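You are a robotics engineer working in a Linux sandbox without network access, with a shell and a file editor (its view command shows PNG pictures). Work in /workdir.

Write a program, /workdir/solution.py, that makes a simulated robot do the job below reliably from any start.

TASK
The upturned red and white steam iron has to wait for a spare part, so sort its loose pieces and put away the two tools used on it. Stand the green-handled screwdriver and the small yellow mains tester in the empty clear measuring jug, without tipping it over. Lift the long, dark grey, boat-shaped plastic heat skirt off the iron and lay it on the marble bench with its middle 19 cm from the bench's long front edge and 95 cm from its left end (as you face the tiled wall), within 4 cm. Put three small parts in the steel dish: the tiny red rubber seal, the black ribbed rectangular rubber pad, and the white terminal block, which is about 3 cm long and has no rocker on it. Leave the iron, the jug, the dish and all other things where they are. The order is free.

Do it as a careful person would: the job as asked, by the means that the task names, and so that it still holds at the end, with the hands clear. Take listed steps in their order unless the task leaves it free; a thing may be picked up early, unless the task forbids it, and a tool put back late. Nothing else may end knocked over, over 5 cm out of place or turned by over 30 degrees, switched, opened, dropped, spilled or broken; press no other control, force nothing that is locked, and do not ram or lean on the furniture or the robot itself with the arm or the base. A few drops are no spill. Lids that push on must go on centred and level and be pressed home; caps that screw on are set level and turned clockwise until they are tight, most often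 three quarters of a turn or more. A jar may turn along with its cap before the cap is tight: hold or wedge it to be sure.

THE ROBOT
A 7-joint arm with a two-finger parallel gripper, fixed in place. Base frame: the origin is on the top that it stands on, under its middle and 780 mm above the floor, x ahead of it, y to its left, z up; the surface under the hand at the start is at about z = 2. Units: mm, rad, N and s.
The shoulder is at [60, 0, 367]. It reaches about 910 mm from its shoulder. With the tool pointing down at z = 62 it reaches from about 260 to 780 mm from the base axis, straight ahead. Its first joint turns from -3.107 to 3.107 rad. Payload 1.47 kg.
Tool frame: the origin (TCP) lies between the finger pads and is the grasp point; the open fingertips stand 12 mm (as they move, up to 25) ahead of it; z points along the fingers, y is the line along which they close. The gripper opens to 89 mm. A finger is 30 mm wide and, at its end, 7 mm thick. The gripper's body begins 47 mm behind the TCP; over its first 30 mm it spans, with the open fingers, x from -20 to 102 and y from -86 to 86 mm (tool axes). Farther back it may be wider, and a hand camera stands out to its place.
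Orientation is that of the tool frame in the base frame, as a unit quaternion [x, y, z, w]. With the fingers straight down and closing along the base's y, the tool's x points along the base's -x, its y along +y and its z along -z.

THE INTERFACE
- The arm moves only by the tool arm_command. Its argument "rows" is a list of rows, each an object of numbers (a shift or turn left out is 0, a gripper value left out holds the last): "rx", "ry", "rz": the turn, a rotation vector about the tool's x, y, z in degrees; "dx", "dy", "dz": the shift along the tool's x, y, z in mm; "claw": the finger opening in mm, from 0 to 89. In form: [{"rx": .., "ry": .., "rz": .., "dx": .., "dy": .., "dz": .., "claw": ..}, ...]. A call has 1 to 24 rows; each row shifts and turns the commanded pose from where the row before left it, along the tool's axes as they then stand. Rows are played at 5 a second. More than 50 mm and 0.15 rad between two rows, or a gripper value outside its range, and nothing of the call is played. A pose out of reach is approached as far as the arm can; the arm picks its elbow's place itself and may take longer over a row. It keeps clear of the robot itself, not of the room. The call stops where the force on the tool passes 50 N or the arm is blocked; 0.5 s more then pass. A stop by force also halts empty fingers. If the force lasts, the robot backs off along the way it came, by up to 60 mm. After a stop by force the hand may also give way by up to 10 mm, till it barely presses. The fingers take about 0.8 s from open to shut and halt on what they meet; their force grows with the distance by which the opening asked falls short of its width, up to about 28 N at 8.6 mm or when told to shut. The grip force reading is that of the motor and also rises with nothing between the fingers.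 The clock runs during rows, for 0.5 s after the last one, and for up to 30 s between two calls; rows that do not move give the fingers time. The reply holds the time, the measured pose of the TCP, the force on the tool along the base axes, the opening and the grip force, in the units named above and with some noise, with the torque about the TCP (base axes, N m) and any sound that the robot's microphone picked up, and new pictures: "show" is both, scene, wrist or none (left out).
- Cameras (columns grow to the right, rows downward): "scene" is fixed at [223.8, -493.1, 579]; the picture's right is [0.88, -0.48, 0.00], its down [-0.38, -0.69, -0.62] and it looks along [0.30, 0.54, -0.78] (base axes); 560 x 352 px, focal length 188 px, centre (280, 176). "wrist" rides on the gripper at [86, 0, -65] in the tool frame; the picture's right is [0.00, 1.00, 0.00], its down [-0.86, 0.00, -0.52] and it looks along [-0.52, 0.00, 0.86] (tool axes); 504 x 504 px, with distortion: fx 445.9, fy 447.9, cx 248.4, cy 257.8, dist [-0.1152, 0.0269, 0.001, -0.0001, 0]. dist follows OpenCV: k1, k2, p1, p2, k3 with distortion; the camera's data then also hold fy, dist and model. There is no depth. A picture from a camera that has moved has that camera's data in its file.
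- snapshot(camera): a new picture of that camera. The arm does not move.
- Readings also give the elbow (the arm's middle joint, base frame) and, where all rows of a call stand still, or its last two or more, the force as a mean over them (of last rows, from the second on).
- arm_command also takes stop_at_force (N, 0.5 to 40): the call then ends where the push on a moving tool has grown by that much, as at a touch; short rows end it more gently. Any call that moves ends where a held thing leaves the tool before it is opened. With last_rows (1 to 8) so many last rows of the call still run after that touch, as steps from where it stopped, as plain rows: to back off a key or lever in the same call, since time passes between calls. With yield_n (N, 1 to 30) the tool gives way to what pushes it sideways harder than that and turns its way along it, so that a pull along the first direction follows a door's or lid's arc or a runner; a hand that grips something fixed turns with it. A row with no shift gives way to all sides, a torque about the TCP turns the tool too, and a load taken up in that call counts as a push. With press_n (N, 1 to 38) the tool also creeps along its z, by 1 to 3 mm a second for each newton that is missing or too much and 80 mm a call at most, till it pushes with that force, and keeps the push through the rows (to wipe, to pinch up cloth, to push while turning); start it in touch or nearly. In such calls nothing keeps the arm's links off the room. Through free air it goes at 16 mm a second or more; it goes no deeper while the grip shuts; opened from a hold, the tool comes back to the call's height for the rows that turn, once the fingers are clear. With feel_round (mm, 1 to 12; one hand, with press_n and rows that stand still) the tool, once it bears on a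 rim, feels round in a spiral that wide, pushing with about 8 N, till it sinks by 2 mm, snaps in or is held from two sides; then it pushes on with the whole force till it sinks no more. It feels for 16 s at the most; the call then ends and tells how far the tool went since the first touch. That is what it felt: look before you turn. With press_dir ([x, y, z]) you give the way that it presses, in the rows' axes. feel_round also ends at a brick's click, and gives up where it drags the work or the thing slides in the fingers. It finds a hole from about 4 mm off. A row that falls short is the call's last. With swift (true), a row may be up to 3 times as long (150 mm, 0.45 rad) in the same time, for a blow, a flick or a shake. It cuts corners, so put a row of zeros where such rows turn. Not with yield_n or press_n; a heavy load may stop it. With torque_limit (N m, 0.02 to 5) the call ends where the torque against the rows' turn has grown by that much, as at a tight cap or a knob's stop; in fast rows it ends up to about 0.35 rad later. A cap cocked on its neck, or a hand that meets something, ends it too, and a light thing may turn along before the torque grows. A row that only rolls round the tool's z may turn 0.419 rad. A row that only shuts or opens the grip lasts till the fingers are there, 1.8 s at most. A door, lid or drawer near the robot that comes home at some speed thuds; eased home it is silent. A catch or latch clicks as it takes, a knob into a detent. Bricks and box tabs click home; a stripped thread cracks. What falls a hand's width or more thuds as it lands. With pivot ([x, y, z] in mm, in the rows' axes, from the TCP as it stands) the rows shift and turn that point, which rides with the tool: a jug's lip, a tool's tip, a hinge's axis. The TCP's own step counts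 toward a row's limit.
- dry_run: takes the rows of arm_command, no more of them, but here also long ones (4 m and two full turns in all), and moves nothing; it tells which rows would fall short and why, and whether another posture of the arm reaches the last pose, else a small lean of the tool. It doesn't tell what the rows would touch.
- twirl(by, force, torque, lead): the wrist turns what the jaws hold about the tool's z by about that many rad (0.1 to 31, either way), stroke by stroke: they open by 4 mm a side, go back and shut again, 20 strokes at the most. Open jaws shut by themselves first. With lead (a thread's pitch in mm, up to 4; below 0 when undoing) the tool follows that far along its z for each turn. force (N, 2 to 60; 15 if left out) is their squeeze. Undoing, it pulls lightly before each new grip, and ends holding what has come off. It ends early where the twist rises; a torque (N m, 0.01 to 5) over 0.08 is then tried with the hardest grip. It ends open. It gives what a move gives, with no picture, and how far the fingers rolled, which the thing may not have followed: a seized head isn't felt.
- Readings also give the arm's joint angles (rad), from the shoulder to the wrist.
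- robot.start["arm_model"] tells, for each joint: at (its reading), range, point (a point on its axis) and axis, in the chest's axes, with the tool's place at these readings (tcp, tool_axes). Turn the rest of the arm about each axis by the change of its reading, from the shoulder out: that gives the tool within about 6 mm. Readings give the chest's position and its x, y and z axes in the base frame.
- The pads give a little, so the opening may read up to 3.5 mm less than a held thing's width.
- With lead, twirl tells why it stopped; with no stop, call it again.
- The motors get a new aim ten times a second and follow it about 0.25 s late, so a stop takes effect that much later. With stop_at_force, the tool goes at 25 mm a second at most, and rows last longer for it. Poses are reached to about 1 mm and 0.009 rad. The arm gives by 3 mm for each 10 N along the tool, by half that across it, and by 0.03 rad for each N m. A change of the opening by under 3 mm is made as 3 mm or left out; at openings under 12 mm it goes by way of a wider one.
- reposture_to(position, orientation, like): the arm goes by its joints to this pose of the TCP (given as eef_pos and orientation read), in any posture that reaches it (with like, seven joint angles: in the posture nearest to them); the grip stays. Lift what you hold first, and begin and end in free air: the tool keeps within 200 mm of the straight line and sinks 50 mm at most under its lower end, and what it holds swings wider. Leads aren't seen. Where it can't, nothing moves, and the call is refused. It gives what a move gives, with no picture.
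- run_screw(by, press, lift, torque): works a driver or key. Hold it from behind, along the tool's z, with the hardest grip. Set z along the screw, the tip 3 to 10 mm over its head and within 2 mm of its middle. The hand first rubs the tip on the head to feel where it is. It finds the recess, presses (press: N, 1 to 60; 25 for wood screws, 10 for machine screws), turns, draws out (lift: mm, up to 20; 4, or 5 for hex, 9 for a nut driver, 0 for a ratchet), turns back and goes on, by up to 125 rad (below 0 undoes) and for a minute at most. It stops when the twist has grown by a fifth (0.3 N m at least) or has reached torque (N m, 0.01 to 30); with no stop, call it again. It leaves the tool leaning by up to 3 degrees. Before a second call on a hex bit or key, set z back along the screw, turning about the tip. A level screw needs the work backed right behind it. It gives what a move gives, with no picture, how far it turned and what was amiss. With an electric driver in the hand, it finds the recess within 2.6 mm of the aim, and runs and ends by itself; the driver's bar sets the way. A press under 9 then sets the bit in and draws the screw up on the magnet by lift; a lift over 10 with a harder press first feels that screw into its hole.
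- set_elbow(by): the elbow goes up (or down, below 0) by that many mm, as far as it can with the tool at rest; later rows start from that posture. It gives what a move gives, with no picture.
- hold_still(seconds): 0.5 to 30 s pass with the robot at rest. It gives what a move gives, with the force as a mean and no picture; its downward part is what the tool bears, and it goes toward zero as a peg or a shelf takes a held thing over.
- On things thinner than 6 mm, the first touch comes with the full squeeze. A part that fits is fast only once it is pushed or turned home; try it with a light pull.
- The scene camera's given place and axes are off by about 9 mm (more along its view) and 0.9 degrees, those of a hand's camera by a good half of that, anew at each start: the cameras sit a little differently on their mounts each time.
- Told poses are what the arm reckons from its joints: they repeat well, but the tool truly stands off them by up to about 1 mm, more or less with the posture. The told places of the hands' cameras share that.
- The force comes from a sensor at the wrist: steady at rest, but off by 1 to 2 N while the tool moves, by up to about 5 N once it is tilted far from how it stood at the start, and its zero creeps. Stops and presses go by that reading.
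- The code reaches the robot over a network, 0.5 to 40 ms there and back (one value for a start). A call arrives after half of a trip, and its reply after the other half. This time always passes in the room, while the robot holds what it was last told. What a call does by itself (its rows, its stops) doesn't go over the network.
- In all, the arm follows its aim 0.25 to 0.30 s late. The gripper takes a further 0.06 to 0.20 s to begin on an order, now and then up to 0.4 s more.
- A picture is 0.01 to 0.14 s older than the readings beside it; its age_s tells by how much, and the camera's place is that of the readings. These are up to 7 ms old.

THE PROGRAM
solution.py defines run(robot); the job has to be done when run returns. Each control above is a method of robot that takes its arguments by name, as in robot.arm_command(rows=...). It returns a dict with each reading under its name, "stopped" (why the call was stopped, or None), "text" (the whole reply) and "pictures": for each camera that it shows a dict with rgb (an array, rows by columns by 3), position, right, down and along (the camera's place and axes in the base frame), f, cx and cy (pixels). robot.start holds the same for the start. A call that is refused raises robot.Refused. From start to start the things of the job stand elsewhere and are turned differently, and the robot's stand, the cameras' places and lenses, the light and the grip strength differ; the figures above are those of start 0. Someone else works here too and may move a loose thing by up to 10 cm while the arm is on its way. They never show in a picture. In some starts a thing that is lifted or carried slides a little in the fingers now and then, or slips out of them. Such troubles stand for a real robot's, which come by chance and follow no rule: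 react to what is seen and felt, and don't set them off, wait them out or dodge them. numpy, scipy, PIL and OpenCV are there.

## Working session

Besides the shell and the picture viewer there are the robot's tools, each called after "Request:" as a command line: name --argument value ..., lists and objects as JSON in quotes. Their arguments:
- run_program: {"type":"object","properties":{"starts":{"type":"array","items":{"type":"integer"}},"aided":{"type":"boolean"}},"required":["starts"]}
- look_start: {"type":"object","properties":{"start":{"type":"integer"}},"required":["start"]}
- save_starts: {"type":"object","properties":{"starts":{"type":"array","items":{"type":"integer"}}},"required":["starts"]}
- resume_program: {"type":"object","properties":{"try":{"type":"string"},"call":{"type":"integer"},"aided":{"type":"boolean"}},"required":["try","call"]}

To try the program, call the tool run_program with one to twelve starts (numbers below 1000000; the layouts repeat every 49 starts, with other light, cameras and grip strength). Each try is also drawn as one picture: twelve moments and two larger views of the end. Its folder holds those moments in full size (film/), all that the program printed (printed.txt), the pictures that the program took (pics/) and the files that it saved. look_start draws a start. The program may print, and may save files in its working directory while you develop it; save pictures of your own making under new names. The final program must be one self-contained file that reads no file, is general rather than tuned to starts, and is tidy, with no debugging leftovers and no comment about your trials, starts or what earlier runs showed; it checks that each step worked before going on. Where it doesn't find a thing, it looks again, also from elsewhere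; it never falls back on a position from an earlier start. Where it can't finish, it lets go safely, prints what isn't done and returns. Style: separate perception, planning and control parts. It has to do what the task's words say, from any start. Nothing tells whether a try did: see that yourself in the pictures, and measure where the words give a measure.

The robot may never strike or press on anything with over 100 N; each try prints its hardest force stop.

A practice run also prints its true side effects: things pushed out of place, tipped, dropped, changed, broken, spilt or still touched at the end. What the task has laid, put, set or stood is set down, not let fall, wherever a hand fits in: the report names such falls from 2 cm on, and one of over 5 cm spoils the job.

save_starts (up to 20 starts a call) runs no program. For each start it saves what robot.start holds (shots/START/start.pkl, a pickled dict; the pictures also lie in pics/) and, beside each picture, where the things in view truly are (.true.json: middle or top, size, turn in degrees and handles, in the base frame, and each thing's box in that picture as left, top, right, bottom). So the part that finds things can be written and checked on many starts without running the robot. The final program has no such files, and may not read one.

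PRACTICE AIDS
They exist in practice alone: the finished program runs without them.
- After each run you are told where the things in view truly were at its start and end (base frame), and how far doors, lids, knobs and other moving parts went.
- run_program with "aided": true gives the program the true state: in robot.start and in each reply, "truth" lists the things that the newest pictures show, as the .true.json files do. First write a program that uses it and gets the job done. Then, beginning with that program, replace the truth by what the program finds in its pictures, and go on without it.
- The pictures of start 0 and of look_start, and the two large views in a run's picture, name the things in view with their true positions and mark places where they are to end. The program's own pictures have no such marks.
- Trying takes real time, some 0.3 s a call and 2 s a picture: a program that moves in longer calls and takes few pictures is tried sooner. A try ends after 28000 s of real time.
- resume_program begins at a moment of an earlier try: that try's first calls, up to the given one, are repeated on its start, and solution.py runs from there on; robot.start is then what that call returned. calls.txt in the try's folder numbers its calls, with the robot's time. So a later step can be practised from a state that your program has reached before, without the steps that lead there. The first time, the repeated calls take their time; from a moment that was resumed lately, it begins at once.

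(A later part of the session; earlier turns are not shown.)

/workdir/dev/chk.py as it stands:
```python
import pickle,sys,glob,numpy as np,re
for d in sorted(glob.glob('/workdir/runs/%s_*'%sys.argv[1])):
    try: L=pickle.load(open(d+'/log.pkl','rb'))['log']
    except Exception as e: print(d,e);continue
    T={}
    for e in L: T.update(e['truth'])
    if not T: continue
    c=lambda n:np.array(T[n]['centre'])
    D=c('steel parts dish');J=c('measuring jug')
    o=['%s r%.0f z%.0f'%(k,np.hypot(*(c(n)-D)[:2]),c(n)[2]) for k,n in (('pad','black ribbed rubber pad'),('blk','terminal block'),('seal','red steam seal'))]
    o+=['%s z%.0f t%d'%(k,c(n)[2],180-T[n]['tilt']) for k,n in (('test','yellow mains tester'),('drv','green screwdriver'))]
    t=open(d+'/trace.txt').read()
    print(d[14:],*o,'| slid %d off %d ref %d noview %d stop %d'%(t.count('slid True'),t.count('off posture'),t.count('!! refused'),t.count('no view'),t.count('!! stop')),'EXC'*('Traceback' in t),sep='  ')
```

Request:
run_program --starts '[330,323,502,503,504,505,506,507,508,509]' --aided true

```text
start 330: the program ran to its end; ended at 375 s after 256 calls; force stops 0; side effects: none; picture: runs/036_start330/film.png
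truly, at the start (base frame, mm): green screwdriver middle [193.0, 320.0, 17.0], turned 90.0 degrees; measuring jug middle [643.0, 175.0, 75.0], turned 0.0 degrees; yellow mains tester middle [475.0, 179.0, 9.0], turned 0.0 degrees; iron heat skirt middle [334.0, 582.0, 161.0], turned 147.0 degrees; bench front strip top [450.0, 7.0, 0.0], turned 0.0 degrees; red steam seal middle [415.0, 318.0, 6.0], turned 16.0 degrees; steel parts dish middle [310.0, 230.0, 23.0], turned 0.0 degrees; black ribbed rubber pad middle [347.0, 62.0, 6.0], turned -73.0 degrees; terminal block middle [534.0, 316.0, 8.0], turned 151.0 degrees
truly, at the end (base frame, mm): green screwdriver middle [623.0, 188.0, 105.0], turned 33.0 degrees; measuring jug middle [643.0, 175.0, 75.0], turned 0.0 degrees; yellow mains tester middle [629.0, 206.0, 69.0], turned 0.0 degrees; iron heat skirt middle [349.0, 66.0, 13.0], turned 173.0 degrees; bench front strip top [450.0, 7.0, 0.0], turned 0.0 degrees; steel parts dish middle [308.0, 231.0, 23.0], turned -1.0 degrees; black ribbed rubber pad middle [323.0, 247.0, 22.0], turned -31.0 degrees; terminal block middle [299.0, 200.0, 22.0], turned 148.0 degrees; skirt's live contact middle [441.0, 75.0, 5.0], slid to -0.0 (shut 0.0, open 2.0); black rag middle [725.0, 376.0, 19.0], its own corners [[560.0, 362.0, 5.0], [875.0, 286.0, 5.0], [874.0, 406.0, 5.0], [582.0, 479.0, 29.0]], 56% lying open; iron soleplate middle [435.0, 413.0, 35.0], turned -123.0 degrees
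truly, parts that move: skirt's neutral contact slides from 0 (shut) to 2 (open) mm: -0 at the start, -0 to -0 on the way, -0 at the end; skirt's live contact slides from 0 (shut) to 2 (open) mm: -0 at the start, -0 to -0 on the way, -0 at the end; bit case lid turns from 0 (shut) to 165 (open) degrees: -0 at the start, -0 to -0 on the way, -0 at the end; large fibre router back antenna turns from 18 (shut) to 95 (open) degrees: 17.7 at the start, 17.7 to 17.7 on the way, 17.7 at the end; steel terminal screw turns from 0 (shut) to 1080 (open) degrees: 0 at the start, 0 to 0 on the way, 0 at the end; brass terminal screw turns from 0 (shut) to 1080 (open) degrees: 360 at the start, 360 to 360 on the way, 360 at the end; pliers handle turns from 0 (shut) to 32 (open) degrees: 0 at the start, 0 to 0 on the way, 0 at the end; round modem antenna turns from 85 (shut) to 95 (open) degrees: 85.1 at the start, 85.1 to 85.1 on the way, 85.1 at the end
88 the fingers met something over the white terminal block | 145 the fingers did not close on the red rubber seal, but to 0 mm | 354 the heat skirt slipped from the fingers | 375 All is put away. cpu 59

start 323: the program ran to its end; ended at 391 s after 270 calls; force stops 0; side effects: none; picture: runs/036_start323/film.png
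truly, at the start (base frame, mm): green screwdriver middle [393.0, 70.0, 17.0], turned 90.0 degrees; measuring jug middle [843.0, -75.0, 75.0], turned 0.0 degrees; yellow mains tester middle [675.0, -71.0, 9.0], turned 0.0 degrees; iron heat skirt middle [534.0, 332.0, 161.0], turned 147.0 degrees; bench front strip top [650.0, -243.0, 0.0], turned 0.0 degrees; steel parts dish middle [510.0, -20.0, 23.0], turned 0.0 degrees; black ribbed rubber pad middle [696.0, -324.0, 6.0], turned -125.0 degrees; terminal block middle [632.0, 65.0, 8.0], turned 167.0 degrees
truly, at the end (base frame, mm): green screwdriver middle [840.0, -67.0, 105.0], turned -57.0 degrees; measuring jug middle [843.0, -74.0, 75.0], turned -1.0 degrees; yellow mains tester middle [857.0, -87.0, 69.0], turned -121.0 degrees; iron heat skirt middle [551.0, -181.0, 13.0], turned 173.0 degrees; bench front strip top [650.0, -243.0, 0.0], turned 0.0 degrees; steel parts dish middle [510.0, -22.0, 23.0], turned -1.0 degrees; black ribbed rubber pad middle [533.0, -21.0, 22.0], turned -91.0 degrees; terminal block middle [481.0, 4.0, 22.0], turned 88.0 degrees; skirt's live contact middle [643.0, -172.0, 5.0], slid to -0.0 (shut 0.0, open 2.0); black rag middle [925.0, 126.0, 19.0], its own corners [[760.0, 112.0, 5.0], [1075.0, 36.0, 5.0], [1074.0, 156.0, 5.0], [782.0, 229.0, 29.0]], 56% lying open; iron soleplate middle [635.0, 163.0, 35.0], turned -123.0 degrees; steel terminal screw middle [693.0, 217.0, 43.0], turned to 0.0 degrees (shut 0.0, open 1080.0); small screw middle [827.0, 226.0, 29.0], turned -50.0 degrees
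truly, parts that move: skirt's neutral contact slides from 0 (shut) to 2 (open) mm: -0 at the start, -0 to -0 on the way, -0 at the end; skirt's live contact slides from 0 (shut) to 2 (open) mm: -0 at the start, -0 to -0 on the way, -0 at the end; round modem antenna turns from 85 (shut) to 95 (open) degrees: 85.1 at the start, 85.1 to 85.1 on the way, 85.1 at the end; large fibre router back antenna turns from 18 (shut) to 95 (open) degrees: 17.7 at the start, 17.7 to 17.7 on the way, 17.7 at the end; bit case lid turns from 0 (shut) to 165 (open) degrees: -0 at the start, -0 to -0 on the way, -0 at the end; pliers handle turns from 0 (shut) to 32 (open) degrees: 0 at the start, 0 to 0 on the way, 0 at the end; steel terminal screw turns from 0 (shut) to 1080 (open) degrees: 0 at the start, 0 to 0 on the way, 0 at the end; brass terminal screw turns from 0 (shut) to 1080 (open) degrees: 360 at the start, 360 to 360.3 on the way, 360.3 at the end
314 the heat skirt slipped from the fingers | 341 the heat skirt slipped from the fingers | 391 All is put away. cpu 56

start 502: the program ran to its end; ended at 467 s after 320 calls; force stops 0; side effects: none; picture: runs/036_start502/film.png
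truly, at the start (base frame, mm): green screwdriver middle [443.0, 70.0, 17.0], turned 90.0 degrees; measuring jug middle [893.0, -75.0, 75.0], turned 0.0 degrees; yellow mains tester middle [725.0, -71.0, 9.0], turned 0.0 degrees; iron heat skirt middle [584.0, 332.0, 161.0], turned 147.0 degrees; bench front strip top [700.0, -243.0, 0.0], turned 0.0 degrees; red steam seal middle [705.0, 83.0, 6.0], turned -111.0 degrees; steel parts dish middle [560.0, -20.0, 23.0], turned 0.0 degrees; black ribbed rubber pad middle [568.0, -180.0, 6.0], turned 129.0 degrees; terminal block middle [595.0, 85.0, 8.0], turned -169.0 degrees; large fibre router back antenna middle [420.0, 424.0, 90.0], turned to 17.7 degrees (shut 18.0, open 95.0); round modem antenna middle [485.0, 554.0, 143.0], turned to 85.1 degrees (shut 85.0, open 95.0); skirt's neutral contact middle [649.0, 266.0, 153.0], slid to -0.0 (shut 0.0, open 2.0); skirt's live contact middle [670.0, 300.0, 153.0], slid to -0.0 (shut 0.0, open 2.0); skirt screw middle [409.0, 352.0, 30.0], turned -105.0 degrees; iron plug middle [485.0, 386.0, 46.0], turned -124.0 degrees; steam iron housing middle [616.0, 351.0, 87.0], turned 156.0 degrees
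truly, at the end (base frame, mm): green screwdriver middle [885.0, -62.0, 105.0], turned -11.0 degrees; measuring jug middle [893.0, -75.0, 75.0], turned 0.0 degrees; yellow mains tester middle [905.0, -88.0, 69.0], turned -120.0 degrees; iron heat skirt middle [598.0, -185.0, 13.0], turned 174.0 degrees; bench front strip top [700.0, -243.0, 0.0], turned 0.0 degrees; steel parts dish middle [560.0, -20.0, 23.0], turned 0.0 degrees; black ribbed rubber pad middle [582.0, -21.0, 22.0], turned 90.0 degrees; terminal block middle [537.0, 0.0, 22.0], turned -180.0 degrees; skirt's live contact middle [689.0, -175.0, 5.0], slid to -0.0 (shut 0.0, open 2.0); black rag middle [975.0, 126.0, 19.0], its own corners [[810.0, 112.0, 5.0], [1125.0, 36.0, 5.0], [1124.0, 156.0, 5.0], [832.0, 229.0, 29.0]], 56% lying open; iron soleplate middle [685.0, 163.0, 35.0], turned -122.0 degrees; small screw middle [877.0, 226.0, 29.0], turned -50.0 degrees
truly, parts that move: large fibre router back antenna turns from 18 (shut) to 95 (open) degrees: 17.7 at the start, 17.7 to 17.7 on the way, 17.7 at the end; round modem antenna turns from 85 (shut) to 95 (open) degrees: 85.1 at the start, 85.1 to 85.1 on the way, 85.1 at the end; skirt's neutral contact slides from 0 (shut) to 2 (open) mm: -0 at the start, -0 to -0 on the way, -0 at the end; skirt's live contact slides from 0 (shut) to 2 (open) mm: -0 at the start, -0 to -0 on the way, -0 at the end; bit case lid turns from 0 (shut) to 165 (open) degrees: -0 at the start, -0 to -0 on the way, -0 at the end; pliers handle turns from 0 (shut) to 32 (open) degrees: 0 at the start, 0 to 0 on the way, 0 at the end; steel terminal screw turns from 0 (shut) to 1080 (open) degrees: -0 at the start, -0 to -0 on the way, -0 at the end; brass terminal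 screw turns from 0 (shut) to 1080 (open) degrees: 360 at the start, 360 to 360 on the way, 360 at the end
55 the fingers met something over the black rubber pad | 197 the fingers met something over the white terminal block | 467 All is put away. cpu 66

start 503: the program ran to its end; ended at 347 s after 242 calls; force stops 0; side effects: none; picture: runs/036_start503/film.png
truly, at the start (base frame, mm): green screwdriver middle [443.0, 70.0, 17.0], turned 90.0 degrees; measuring jug middle [893.0, -75.0, 75.0], turned 0.0 degrees; yellow mains tester middle [725.0, -71.0, 9.0], turned 0.0 degrees; iron heat skirt middle [584.0, 332.0, 161.0], turned 147.0 degrees; bench front strip top [700.0, -243.0, 0.0], turned 0.0 degrees; steel parts dish middle [560.0, -20.0, 23.0], turned 0.0 degrees; black ribbed rubber pad middle [710.0, -209.0, 6.0], turned -14.0 degrees; terminal block middle [726.0, 70.0, 8.0], turned 180.0 degrees; bit case lid middle [450.0, 229.0, 39.0], turned to -0.0 degrees (shut 0.0, open 165.0); large fibre router back antenna middle [420.0, 424.0, 90.0], turned to 17.7 degrees (shut 18.0, open 95.0); screwdriver bit case middle [442.0, 226.0, 30.0], turned 27.0 degrees; skirt's neutral contact middle [649.0, 266.0, 153.0], slid to -0.0 (shut 0.0, open 2.0); large fibre router middle [254.0, 335.0, 51.0], turned 50.0 degrees; large fibre router front antenna middle [179.0, 264.0, 58.0], turned to 4.4 degrees (shut 4.0, open 95.0); small screw middle [504.0, 194.0, 29.0], turned -150.0 degrees; skirt screw middle [409.0, 352.0, 30.0], turned -105.0 degrees
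truly, at the end (base frame, mm): green screwdriver middle [861.0, -74.0, 102.0], turned -83.0 degrees; measuring jug middle [894.0, -75.0, 75.0], turned 0.0 degrees; yellow mains tester middle [898.0, -82.0, 56.0], turned -161.0 degrees; iron heat skirt middle [599.0, -184.0, 13.0], turned 174.0 degrees; bench front strip top [700.0, -243.0, 0.0], turned 0.0 degrees; steel parts dish middle [560.0, -20.0, 23.0], turned 0.0 degrees; black ribbed rubber pad middle [583.0, -19.0, 22.0], turned 90.0 degrees; terminal block middle [537.0, 2.0, 22.0], turned -180.0 degrees; skirt's live contact middle [690.0, -173.0, 5.0], slid to -0.0 (shut 0.0, open 2.0); skirt's neutral contact middle [686.0, -213.0, 5.0], slid to -0.0 (shut 0.0, open 2.0); black rag middle [975.0, 126.0, 19.0], its own corners [[810.0, 112.0, 5.0], [1125.0, 36.0, 5.0], [1124.0, 156.0, 5.0], [832.0, 229.0, 29.0]], 56% lying open; iron soleplate middle [685.0, 163.0, 35.0], turned -123.0 degrees; small screw middle [877.0, 226.0, 29.0], turned -50.0 degrees
truly, parts that move: bit case lid turns from 0 (shut) to 165 (open) degrees: -0 at the start, -0 to -0 on the way, -0 at the end; large fibre router back antenna turns from 18 (shut) to 95 (open) degrees: 17.7 at the start, 17.7 to 17.7 on the way, 17.7 at the end; skirt's neutral contact slides from 0 (shut) to 2 (open) mm: -0 at the start, -0 to -0 on the way, -0 at the end; large fibre router front antenna turns from 4 (shut) to 95 (open) degrees: 4.4 at the start, 4.4 to 4.4 on the way, 4.4 at the end; skirt's live contact slides from 0 (shut) to 2 (open) mm: -0 at the start, -0 to -0 on the way, -0 at the end; round modem antenna turns from 85 (shut) to 95 (open) degrees: 85.1 at the start, 85.1 to 85.1 on the way, 85.1 at the end; steel terminal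 screw turns from 0 (shut) to 1080 (open) degrees: 0 at the start, 0 to 0 on the way, 0 at the end; pliers handle turns from 0 (shut) to 32 (open) degrees: 0 at the start, 0 to 0 on the way, 0 at the end
224 the green screwdriver slipped from the fingers | 347 All is put away. cpu 50

start 504: the program ran to its end; ended at 321 s after 223 calls; force stops 0; side effects: none; picture: runs/036_start504/film.png
truly, at the start (base frame, mm): green screwdriver middle [443.0, 70.0, 17.0], turned 90.0 degrees; measuring jug middle [893.0, -75.0, 75.0], turned 0.0 degrees; yellow mains tester middle [725.0, -71.0, 9.0], turned 0.0 degrees; iron heat skirt middle [584.0, 332.0, 161.0], turned 147.0 degrees; bench front strip top [700.0, -243.0, 0.0], turned 0.0 degrees; red steam seal middle [767.0, 111.0, 6.0], turned 27.0 degrees; steel parts dish middle [560.0, -20.0, 23.0], turned 0.0 degrees; black ribbed rubber pad middle [547.0, -274.0, 6.0], turned 76.0 degrees; large fibre router back antenna middle [420.0, 424.0, 90.0], turned to 17.7 degrees (shut 18.0, open 95.0); large fibre router middle [254.0, 335.0, 51.0], turned 50.0 degrees; top right small parts cabinet drawer middle [9.0, 514.0, 439.0], slid to 0.0 (shut 0.0, open 125.0); round modem antenna middle [485.0, 554.0, 143.0], turned to 85.1 degrees (shut 85.0, open 95.0); skirt screw middle [409.0, 352.0, 30.0], turned -105.0 degrees; bottom right small parts cabinet drawer middle [9.0, 514.0, 353.0], slid to 0.0 (shut 0.0, open 125.0); bit case lid middle [450.0, 229.0, 39.0], turned to -0.0 degrees (shut 0.0, open 165.0); large fibre router front antenna middle [179.0, 264.0, 58.0], turned to 4.4 degrees (shut 4.0, open 95.0)
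truly, at the end (base frame, mm): green screwdriver middle [886.0, -63.0, 105.0], turned -13.0 degrees; measuring jug middle [893.0, -75.0, 75.0], turned 0.0 degrees; yellow mains tester middle [906.0, -88.0, 69.0], turned -120.0 degrees; iron heat skirt middle [600.0, -186.0, 13.0], turned 172.0 degrees; bench front strip top [700.0, -243.0, 0.0], turned 0.0 degrees; steel parts dish middle [560.0, -20.0, 23.0], turned 0.0 degrees; black ribbed rubber pad middle [584.0, -20.0, 22.0], turned 90.0 degrees; terminal block middle [536.0, 1.0, 22.0], turned 0.0 degrees; skirt's live contact middle [692.0, -178.0, 5.0], slid to -0.0 (shut 0.0, open 2.0); black rag middle [975.0, 126.0, 19.0], its own corners [[810.0, 112.0, 5.0], [1125.0, 36.0, 5.0], [1124.0, 156.0, 5.0], [832.0, 229.0, 29.0]], 56% lying open; iron soleplate middle [685.0, 163.0, 35.0], turned -123.0 degrees; steel terminal screw middle [743.0, 217.0, 43.0], turned to 0.0 degrees (shut 0.0, open 1080.0); small screw middle [877.0, 226.0, 29.0], turned -50.0 degrees
truly, parts that move: large fibre router back antenna turns from 18 (shut) to 95 (open) degrees: 17.7 at the start, 17.7 to 17.7 on the way, 17.7 at the end; top right small parts cabinet drawer slides from 0 (shut) to 125 (open) mm: 0 at the start, 0 to 0 on the way, 0 at the end; round modem antenna turns from 85 (shut) to 95 (open) degrees: 85.1 at the start, 85.1 to 85.1 on the way, 85.1 at the end; bottom right small parts cabinet drawer slides from 0 (shut) to 125 (open) mm: 0 at the start, 0 to 0 on the way, 0 at the end; bit case lid turns from 0 (shut) to 165 (open) degrees: -0 at the start, -0 to -0 on the way, -0 at the end; large fibre router front antenna turns from 4 (shut) to 95 (open) degrees: 4.4 at the start, 4.4 to 4.4 on the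 way, 4.4 at the end; skirt's neutral contact slides from 0 (shut) to 2 (open) mm: -0 at the start, -0 to -0 on the way, -0 at the end; skirt's live contact slides from 0 (shut) to 2 (open) mm: -0 at the start, -0 to -0 on the way, -0 at the end
321 All is put away. cpu 46

start 505: the program ran to its end; ended at 325 s after 234 calls; force stops 0; side effects: none; picture: runs/036_start505/film.png
truly, at the start (base frame, mm): green screwdriver middle [443.0, 70.0, 17.0], turned 90.0 degrees; measuring jug middle [893.0, -75.0, 75.0], turned 0.0 degrees; yellow mains tester middle [725.0, -71.0, 9.0], turned 0.0 degrees; iron heat skirt middle [584.0, 332.0, 161.0], turned 147.0 degrees; bench front strip top [700.0, -243.0, 0.0], turned 0.0 degrees; red steam seal middle [749.0, 120.0, 6.0], turned -36.0 degrees; steel parts dish middle [580.0, -47.0, 23.0], turned 92.0 degrees; black ribbed rubber pad middle [584.0, -281.0, 6.0], turned -172.0 degrees; terminal block middle [769.0, 62.0, 8.0], turned -61.0 degrees
truly, at the end (base frame, mm): green screwdriver middle [876.0, -89.0, 106.0], turned -101.0 degrees; measuring jug middle [893.0, -75.0, 75.0], turned 0.0 degrees; yellow mains tester middle [883.0, -75.0, 52.0], turned -161.0 degrees; iron heat skirt middle [600.0, -192.0, 13.0], turned 6.0 degrees; bench front strip top [700.0, -243.0, 0.0], turned 0.0 degrees; steel parts dish middle [580.0, -47.0, 23.0], turned 92.0 degrees; black ribbed rubber pad middle [601.0, -47.0, 22.0], turned -90.0 degrees; black rag middle [975.0, 126.0, 19.0], its own corners [[810.0, 112.0, 5.0], [1125.0, 36.0, 5.0], [1124.0, 156.0, 5.0], [832.0, 229.0, 29.0]], 56% lying open; iron soleplate middle [685.0, 162.0, 35.0], turned -123.0 degrees
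truly, parts that move: skirt's neutral contact slides from 0 (shut) to 2 (open) mm: -0 at the start, -0 to -0 on the way, -0 at the end; skirt's live contact slides from 0 (shut) to 2 (open) mm: -0 at the start, -0 to 0.9 on the way, -0 at the end; round modem antenna turns from 85 (shut) to 95 (open) degrees: 85.1 at the start, 85.1 to 85.1 on the way, 85.1 at the end; large fibre router back antenna turns from 18 (shut) to 95 (open) degrees: 17.7 at the start, 17.7 to 17.7 on the way, 17.7 at the end; bit case lid turns from 0 (shut) to 165 (open) degrees: -0 at the start, -0 to -0 on the way, -0 at the end; steel terminal screw turns from 0 (shut) to 1080 (open) degrees: 0 at the start, 0 to 0 on the way, 0 at the end; pliers handle turns from 0 (shut) to 32 (open) degrees: 0 at the start, 0 to 0 on the way, 0 at the end; brass terminal screw turns from 0 (shut) to 1080 (open) degrees: 360 at the start, 360 to 360 on the way, 360 at the end
325 All is put away. cpu 40

start 506: the program ran to its end; ended at 355 s after 254 calls; force stops 0; side effects: none; picture: runs/036_start506/film.png
truly, at the start (base frame, mm): green screwdriver middle [193.0, 320.0, 17.0], turned 90.0 degrees; measuring jug middle [643.0, 175.0, 75.0], turned 0.0 degrees; yellow mains tester middle [475.0, 179.0, 9.0], turned 0.0 degrees; iron heat skirt middle [334.0, 582.0, 161.0], turned 147.0 degrees; bench front strip top [450.0, 7.0, 0.0], turned 0.0 degrees; steel parts dish middle [298.0, 199.0, 23.0], turned -83.0 degrees; black ribbed rubber pad middle [454.0, 49.0, 6.0], turned -113.0 degrees; terminal block middle [439.0, 293.0, 8.0], turned 67.0 degrees
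truly, at the end (base frame, mm): green screwdriver middle [143.0, 291.0, 17.0], turned 91.0 degrees; measuring jug middle [643.0, 175.0, 75.0], turned 0.0 degrees; yellow mains tester middle [628.0, 208.0, 70.0], turned 0.0 degrees; iron heat skirt middle [350.0, 46.0, 13.0], turned 174.0 degrees; bench front strip top [450.0, 7.0, 0.0], turned 0.0 degrees; steel parts dish middle [298.0, 199.0, 23.0], turned -83.0 degrees; black ribbed rubber pad middle [317.0, 201.0, 22.0], turned -91.0 degrees; terminal block middle [272.0, 218.0, 22.0], turned 89.0 degrees; skirt's live contact middle [441.0, 56.0, 5.0], slid to -0.0 (shut 0.0, open 2.0); black rag middle [725.0, 376.0, 19.0], its own corners [[560.0, 362.0, 5.0], [875.0, 286.0, 5.0], [874.0, 406.0, 5.0], [582.0, 479.0, 29.0]], 56% lying open; iron soleplate middle [435.0, 413.0, 35.0], turned -123.0 degrees
truly, parts that move: skirt's neutral contact slides from 0 (shut) to 2 (open) mm: -0 at the start, -0 to -0 on the way, -0 at the end; skirt's live contact slides from 0 (shut) to 2 (open) mm: -0 at the start, -0 to -0 on the way, -0 at the end; bit case lid turns from 0 (shut) to 165 (open) degrees: -0 at the start, -0 to -0 on the way, -0 at the end; large fibre router back antenna turns from 18 (shut) to 95 (open) degrees: 17.7 at the start, 17.7 to 17.7 on the way, 17.7 at the end; steel terminal screw turns from 0 (shut) to 1080 (open) degrees: 0 at the start, 0 to 0 on the way, 0 at the end; brass terminal screw turns from 0 (shut) to 1080 (open) degrees: 360 at the start, 360 to 360 on the way, 360 at the end; pliers handle turns from 0 (shut) to 32 (open) degrees: 0 at the start, 0 to 0 on the way, 0 at the end; large fibre router front antenna turns from 4 (shut) to 95 (open) degrees: 4.4 at the start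, 4.4 to 4.4 on the way, 4.4 at the end
233 the fingers met something over the green screwdriver | 241 there is no clear way to take the green screwdriver | 243 there is no clear way to take the green screwdriver | 244 there is no clear way to take the green screwdriver | 323 there is no clear way to take the green screwdriver | 324 there is no clear way to take the green screwdriver | ...13 | 346 there is no clear way to take the green screwdriver | 355 Not done: the green screwdriver is not seen in its place. cpu 59

start 507: the program ran to its end; ended at 376 s after 253 calls; force stops 0; side effects: none; picture: runs/036_start507/film.png
truly, at the start (base frame, mm): green screwdriver middle [363.0, 90.0, 17.0], turned 45.0 degrees; measuring jug middle [579.0, -331.0, 75.0], turned -45.0 degrees; yellow mains tester middle [463.0, -209.0, 9.0], turned -45.0 degrees; iron heat skirt middle [648.0, 175.0, 161.0], turned 102.0 degrees; bench front strip top [323.0, -313.0, 0.0], turned -45.0 degrees; red steam seal middle [516.0, -61.0, 6.0], turned -168.0 degrees; steel parts dish middle [382.0, -56.0, 23.0], turned -45.0 degrees; black ribbed rubber pad middle [533.0, -449.0, 6.0], turned 6.0 degrees; terminal block middle [602.0, -87.0, 8.0], turned 6.0 degrees; skirt's neutral contact middle [647.0, 83.0, 153.0], slid to -0.0 (shut 0.0, open 2.0); skirt's live contact middle [686.0, 92.0, 153.0], slid to -0.0 (shut 0.0, open 2.0); iron heel cover middle [555.0, 70.0, 34.0], turned -67.0 degrees; small screw middle [494.0, 135.0, 29.0], turned 165.0 degrees; iron soleplate middle [599.0, -15.0, 35.0], turned -168.0 degrees; bit case lid middle [480.0, 197.0, 39.0], turned to -0.0 degrees (shut 0.0, open 165.0); black cord clamp middle [542.0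, 165.0, 29.0], turned -4.0 degrees
truly, at the end (base frame, mm): green screwdriver middle [581.0, -326.0, 105.0], turned -123.0 degrees; measuring jug middle [579.0, -331.0, 75.0], turned -45.0 degrees; yellow mains tester middle [596.0, -304.0, 70.0], turned -60.0 degrees; iron heat skirt middle [292.0, -199.0, 13.0], turned 128.0 degrees; bench front strip top [323.0, -313.0, 0.0], turned -45.0 degrees; steel parts dish middle [382.0, -56.0, 23.0], turned -45.0 degrees; black ribbed rubber pad middle [405.0, -53.0, 22.0], turned 90.0 degrees; terminal block middle [374.0, -74.0, 22.0], turned -90.0 degrees; black rag middle [778.0, -246.0, 19.0], its own corners [[652.0, -140.0, 5.0], [821.0, -416.0, 5.0], [905.0, -331.0, 5.0], [750.0, -72.0, 29.0]], 56% lying open; iron soleplate middle [599.0, -15.0, 35.0], turned -168.0 degrees; small screw middle [780.0, -106.0, 29.0], turned -95.0 degrees
truly, parts that move: skirt's neutral contact slides from 0 (shut) to 2 (open) mm: -0 at the start, -0 to -0 on the way, -0 at the end; skirt's live contact slides from 0 (shut) to 2 (open) mm: -0 at the start, -0 to -0 on the way, -0 at the end; bit case lid turns from 0 (shut) to 165 (open) degrees: -0 at the start, -0 to -0 on the way, -0 at the end; large fibre router back antenna turns from 18 (shut) to 95 (open) degrees: 17.7 at the start, 17.7 to 17.7 on the way, 17.7 at the end; round modem antenna turns from 85 (shut) to 95 (open) degrees: 85.1 at the start, 85.1 to 85.1 on the way, 85.1 at the end; steel terminal screw turns from 0 (shut) to 1080 (open) degrees: 0 at the start, 0 to 0 on the way, 0 at the end; large fibre router power button slides from 0 (shut) to 2 (open) mm: -0 at the start, -0 to -0 on the way, -0 at the end; large fibre router front antenna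 turns from 4 (shut) to 95 (open) degrees: 4.4 at the start, 4.4 to 4.4 on the way, 4.4 at the end
376 All is put away. cpu 61

start 508: the program ran to its end; ended at 345 s after 238 calls; force stops 0; side effects: none; picture: runs/036_start508/film.png
truly, at the start (base frame, mm): green screwdriver middle [443.0, 70.0, 17.0], turned 90.0 degrees; measuring jug middle [893.0, -75.0, 75.0], turned 0.0 degrees; yellow mains tester middle [725.0, -71.0, 9.0], turned 0.0 degrees; iron heat skirt middle [584.0, 332.0, 161.0], turned 147.0 degrees; bench front strip top [700.0, -243.0, 0.0], turned 0.0 degrees; red steam seal middle [761.0, 8.0, 6.0], turned 173.0 degrees; steel parts dish middle [560.0, -20.0, 23.0], turned 0.0 degrees; black ribbed rubber pad middle [632.0, -199.0, 6.0], turned 158.0 degrees; terminal block middle [674.0, 45.0, 8.0], turned 80.0 degrees
truly, at the end (base frame, mm): green screwdriver middle [886.0, -63.0, 105.0], turned -11.0 degrees; measuring jug middle [893.0, -75.0, 75.0], turned 0.0 degrees; yellow mains tester middle [907.0, -89.0, 70.0], turned -120.0 degrees; iron heat skirt middle [599.0, -186.0, 13.0], turned 174.0 degrees; bench front strip top [700.0, -243.0, 0.0], turned 0.0 degrees; steel parts dish middle [560.0, -20.0, 23.0], turned 0.0 degrees; black ribbed rubber pad middle [585.0, -21.0, 22.0], turned -90.0 degrees; skirt's live contact middle [691.0, -176.0, 5.0], slid to -0.0 (shut 0.0, open 2.0); black rag middle [975.0, 126.0, 19.0], its own corners [[810.0, 112.0, 5.0], [1125.0, 36.0, 5.0], [1124.0, 156.0, 5.0], [832.0, 229.0, 29.0]], 56% lying open; iron soleplate middle [685.0, 163.0, 35.0], turned -123.0 degrees; small screw middle [877.0, 226.0, 29.0], turned -50.0 degrees
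truly, parts that move: skirt's neutral contact slides from 0 (shut) to 2 (open) mm: -0 at the start, -0 to -0 on the way, -0 at the end; skirt's live contact slides from 0 (shut) to 2 (open) mm: -0 at the start, -0 to -0 on the way, -0 at the end; round modem antenna turns from 85 (shut) to 95 (open) degrees: 85.1 at the start, 85.1 to 85.1 on the way, 85.1 at the end; large fibre router back antenna turns from 18 (shut) to 95 (open) degrees: 17.7 at the start, 17.7 to 17.7 on the way, 17.7 at the end; bit case lid turns from 0 (shut) to 165 (open) degrees: -0 at the start, -0 to -0 on the way, -0 at the end; steel terminal screw turns from 0 (shut) to 1080 (open) degrees: 0 at the start, 0 to 0 on the way, 0 at the end; pliers handle turns from 0 (shut) to 32 (open) degrees: 0 at the start, 0 to 0 on the way, 0 at the end; brass terminal screw turns from 0 (shut) to 1080 (open) degrees: 360 at the start, 360 to 360 on the way, 360 at the end
134 the fingers did not close on the red rubber seal, but to 0 mm | 344 All is put away. cpu 44

start 509: the program ran to its end; ended at 368 s after 254 calls; force stops 0; side effects: none; picture: runs/036_start509/film.png
truly, at the start (base frame, mm): green screwdriver middle [363.0, 90.0, 17.0], turned 45.0 degrees; measuring jug middle [579.0, -331.0, 75.0], turned -45.0 degrees; yellow mains tester middle [463.0, -209.0, 9.0], turned -45.0 degrees; iron heat skirt middle [648.0, 175.0, 161.0], turned 102.0 degrees; bench front strip top [323.0, -313.0, 0.0], turned -45.0 degrees; red steam seal middle [623.0, -152.0, 6.0], turned -127.0 degrees; steel parts dish middle [382.0, -56.0, 23.0], turned -45.0 degrees; black ribbed rubber pad middle [498.0, -472.0, 6.0], turned -41.0 degrees; terminal block middle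 [550.0, -83.0, 8.0], turned 108.0 degrees
truly, at the end (base frame, mm): green screwdriver middle [568.0, -334.0, 105.0], turned 180.0 degrees; measuring jug middle [579.0, -331.0, 75.0], turned -45.0 degrees; yellow mains tester middle [600.0, -306.0, 70.0], turned -60.0 degrees; iron heat skirt middle [291.0, -200.0, 13.0], turned 128.0 degrees; bench front strip top [323.0, -313.0, 0.0], turned -45.0 degrees; steel parts dish middle [382.0, -56.0, 23.0], turned -45.0 degrees; black ribbed rubber pad middle [404.0, -55.0, 22.0], turned 90.0 degrees; terminal block middle [352.0, -30.0, 22.0], turned -180.0 degrees; black rag middle [777.0, -246.0, 19.0], its own corners [[651.0, -138.0, 5.0], [821.0, -416.0, 5.0], [905.0, -331.0, 5.0], [750.0, -72.0, 29.0]], 57% lying open; iron soleplate middle [599.0, -15.0, 35.0], turned -168.0 degrees; small screw middle [780.0, -106.0, 29.0], turned -95.0 degrees
truly, parts that move: steel terminal screw turns from 0 (shut) to 1080 (open) degrees: 0 at the start, 0 to 0 on the way, 0 at the end; brass terminal screw turns from 0 (shut) to 1080 (open) degrees: 360 at the start, 360 to 360 on the way, 360 at the end; large fibre router back antenna turns from 18 (shut) to 95 (open) degrees: 17.7 at the start, 17.7 to 17.7 on the way, 17.7 at the end; round modem antenna turns from 85 (shut) to 95 (open) degrees: 85.1 at the start, 85.1 to 85.1 on the way, 85.1 at the end; bit case lid turns from 0 (shut) to 165 (open) degrees: -0 at the start, -0 to -0 on the way, -0 at the end; skirt's neutral contact slides from 0 (shut) to 2 (open) mm: -0 at the start, -0 to -0 on the way, -0 at the end; skirt's live contact slides from 0 (shut) to 2 (open) mm: -0 at the start, -0 to -0 on the way, -0 at the end; top right small parts cabinet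 drawer slides from 0 (shut) to 125 (open) mm: 0 at the start, 0 to 0 on the way, 0 at the end
368 All is put away. cpu 55
```

```bash
cd /workdir/dev; export OMP_NUM_THREADS=1; python chk.py 036; awk '$1>=205 && $1<=246' ../runs/036_start506/trace.txt | cut -c1-190; echo; tail -14 ../runs/036_start505/trace.txt | cut -c1-200
```

```text
036_start323  pad r23 z22  blk r39 z22  seal r28 z20  test z69 t17  drv z105 t31  | slid 0 off 0 ref 1 noview 0 stop 2  
036_start330  pad r22 z22  blk r32 z22  seal r40 z20  test z69 t16  drv z105 t31  | slid 0 off 3 ref 0 noview 0 stop 1  
036_start502  pad r22 z22  blk r30 z22  seal r31 z20  test z69 t18  drv z105 t31  | slid 5 off 0 ref 0 noview 0 stop 0  
036_start503  pad r23 z22  blk r32 z22  seal r28 z20  test z56 t42  drv z102 t34  | slid 0 off 0 ref 0 noview 0 stop 1  
036_start504  pad r24 z22  blk r32 z22  seal r23 z20  test z69 t17  drv z105 t31  | slid 0 off 0 ref 0 noview 0 stop 0  
036_start505  pad r21 z22  blk r31 z22  seal r29 z23  test z52 t47  drv z106 t31  | slid 1 off 0 ref 0 noview 0 stop 0  
036_start506  pad r19 z22  blk r32 z22  seal r40 z20  test z70 t15  drv z17 t90  | slid 0 off 3 ref 0 noview 0 stop 0  
036_start507  pad r23 z22  blk r20 z22  seal r38 z20  test z70 t15  drv z105 t31  | slid 1 off 1 ref 0 noview 0 stop 0  
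036_start508  pad r25 z22  blk r28 z22  seal r21 z20  test z70 t16  drv z105 t31  | slid 0 off 0 ref 0 noview 0 stop 0  
036_start509  pad r22 z22  blk r40 z22  seal r29 z20  test z70 t14  drv z105 t31  | slid 0 off 3 ref 0 noview 0 stop 0  
  207 sight green #29 x1: (190 318 16) -0° m0.41 ERR (-3 -2) 
  207   grasps 8 (0, 4.0, 0.3) [14s]
  228   follow #30: (192 318 16) 0° m0.30 ERR (-1 -2) 
  232   down p(117 318 30) z(34 -0 -94) x(-94 0 -34) c4.4 q(83 6 8 155 -48 28 -44) short 29.0 
  233 >> the fingers met something over the green screwdriver
  241 sight green #31 x1: (141 290 16) 1° m0.40 ERR (-2 -1) 
  241   grasps 0 (0, 4.0, 0.3) 
  241   grasps 0 (0, 0.5, 0.7) 
  241   grasps 0 (5, 0.5, 0.7) 
  241   grasps 0 (12, 0.5, 1.5) 
  241   grasps 0 (30, 0.5, inf) 
  241 >> there is no clear way to take the green screwdriver
  243 sight green #32 x1: (141 290 16) 1° m0.38 ERR (-2 -1) 
  243   grasps 0 (0, 4.0, 0.3) 
  243   grasps 0 (0, 0.5, 0.7) 
  243   grasps 0 (5, 0.5, 0.7) 
  243   grasps 0 (12, 0.5, 1.5) 
  243   grasps 0 (30, 0.5, inf) 
  243 >> there is no clear way to take the green screwdriver
  244 sight green #33 x1: (141 290 16) 1° m0.38 ERR (-2 -1) 
  244   grasps 0 (0, 4.0, 0.3) 
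  244   grasps 0 (0, 0.5, 0.7) 
  244   grasps 0 (5, 0.5, 0.7) 
  244   grasps 0 (12, 0.5, 1.5) 
  244   grasps 0 (30, 0.5, inf) 
  244 >> there is no clear way to take the green screwdriver

  293   down p(625 372 175) z(-1 1 -100) x(89 -45 -2) c2.6 q(33 48 -0 59 1 74 60) short 0.2 
  296   holds w 4.3 
  305   down p(593 -252 29) z(0 -0 -100) x(-98 -21 -0) c2.1 q(-25 42 0 98 -0 40 143) short 4.5 
  316 sight heat skirt #43 x2: (598 -192 -1) 6° m0.04 ERR (-2 -0) 
  316   skirt error 12 
  319 sight steel dish #44 x1: (579 -47 2) 0° m-0.25 ERR (-1 -0) 
  319   in dish #44 white: (-28 10 14) m0.25 
  319   in dish #44 red: (-22 -20 14) m0.57 
  319   in dish #44 black: (21 -0 14) m0.28 
  325 sight measuring jug #46 x2: (892 -75 2) 1° m0.49 ERR (-1 -0) 
  325   in jug #46 yellow: tilt 14 {'centre': [883.0, -75.0, 52.0], 'tilt': 133} 
  325   in jug #46 green: tilt 28 {'centre': [876.0, -89.0, 106.0], 'tilt': 149} 
  325 >> All is put away.
  325 cpu 40 mount [-0.9 -0.3  0.1 -0.4  0.  -0.2]
```

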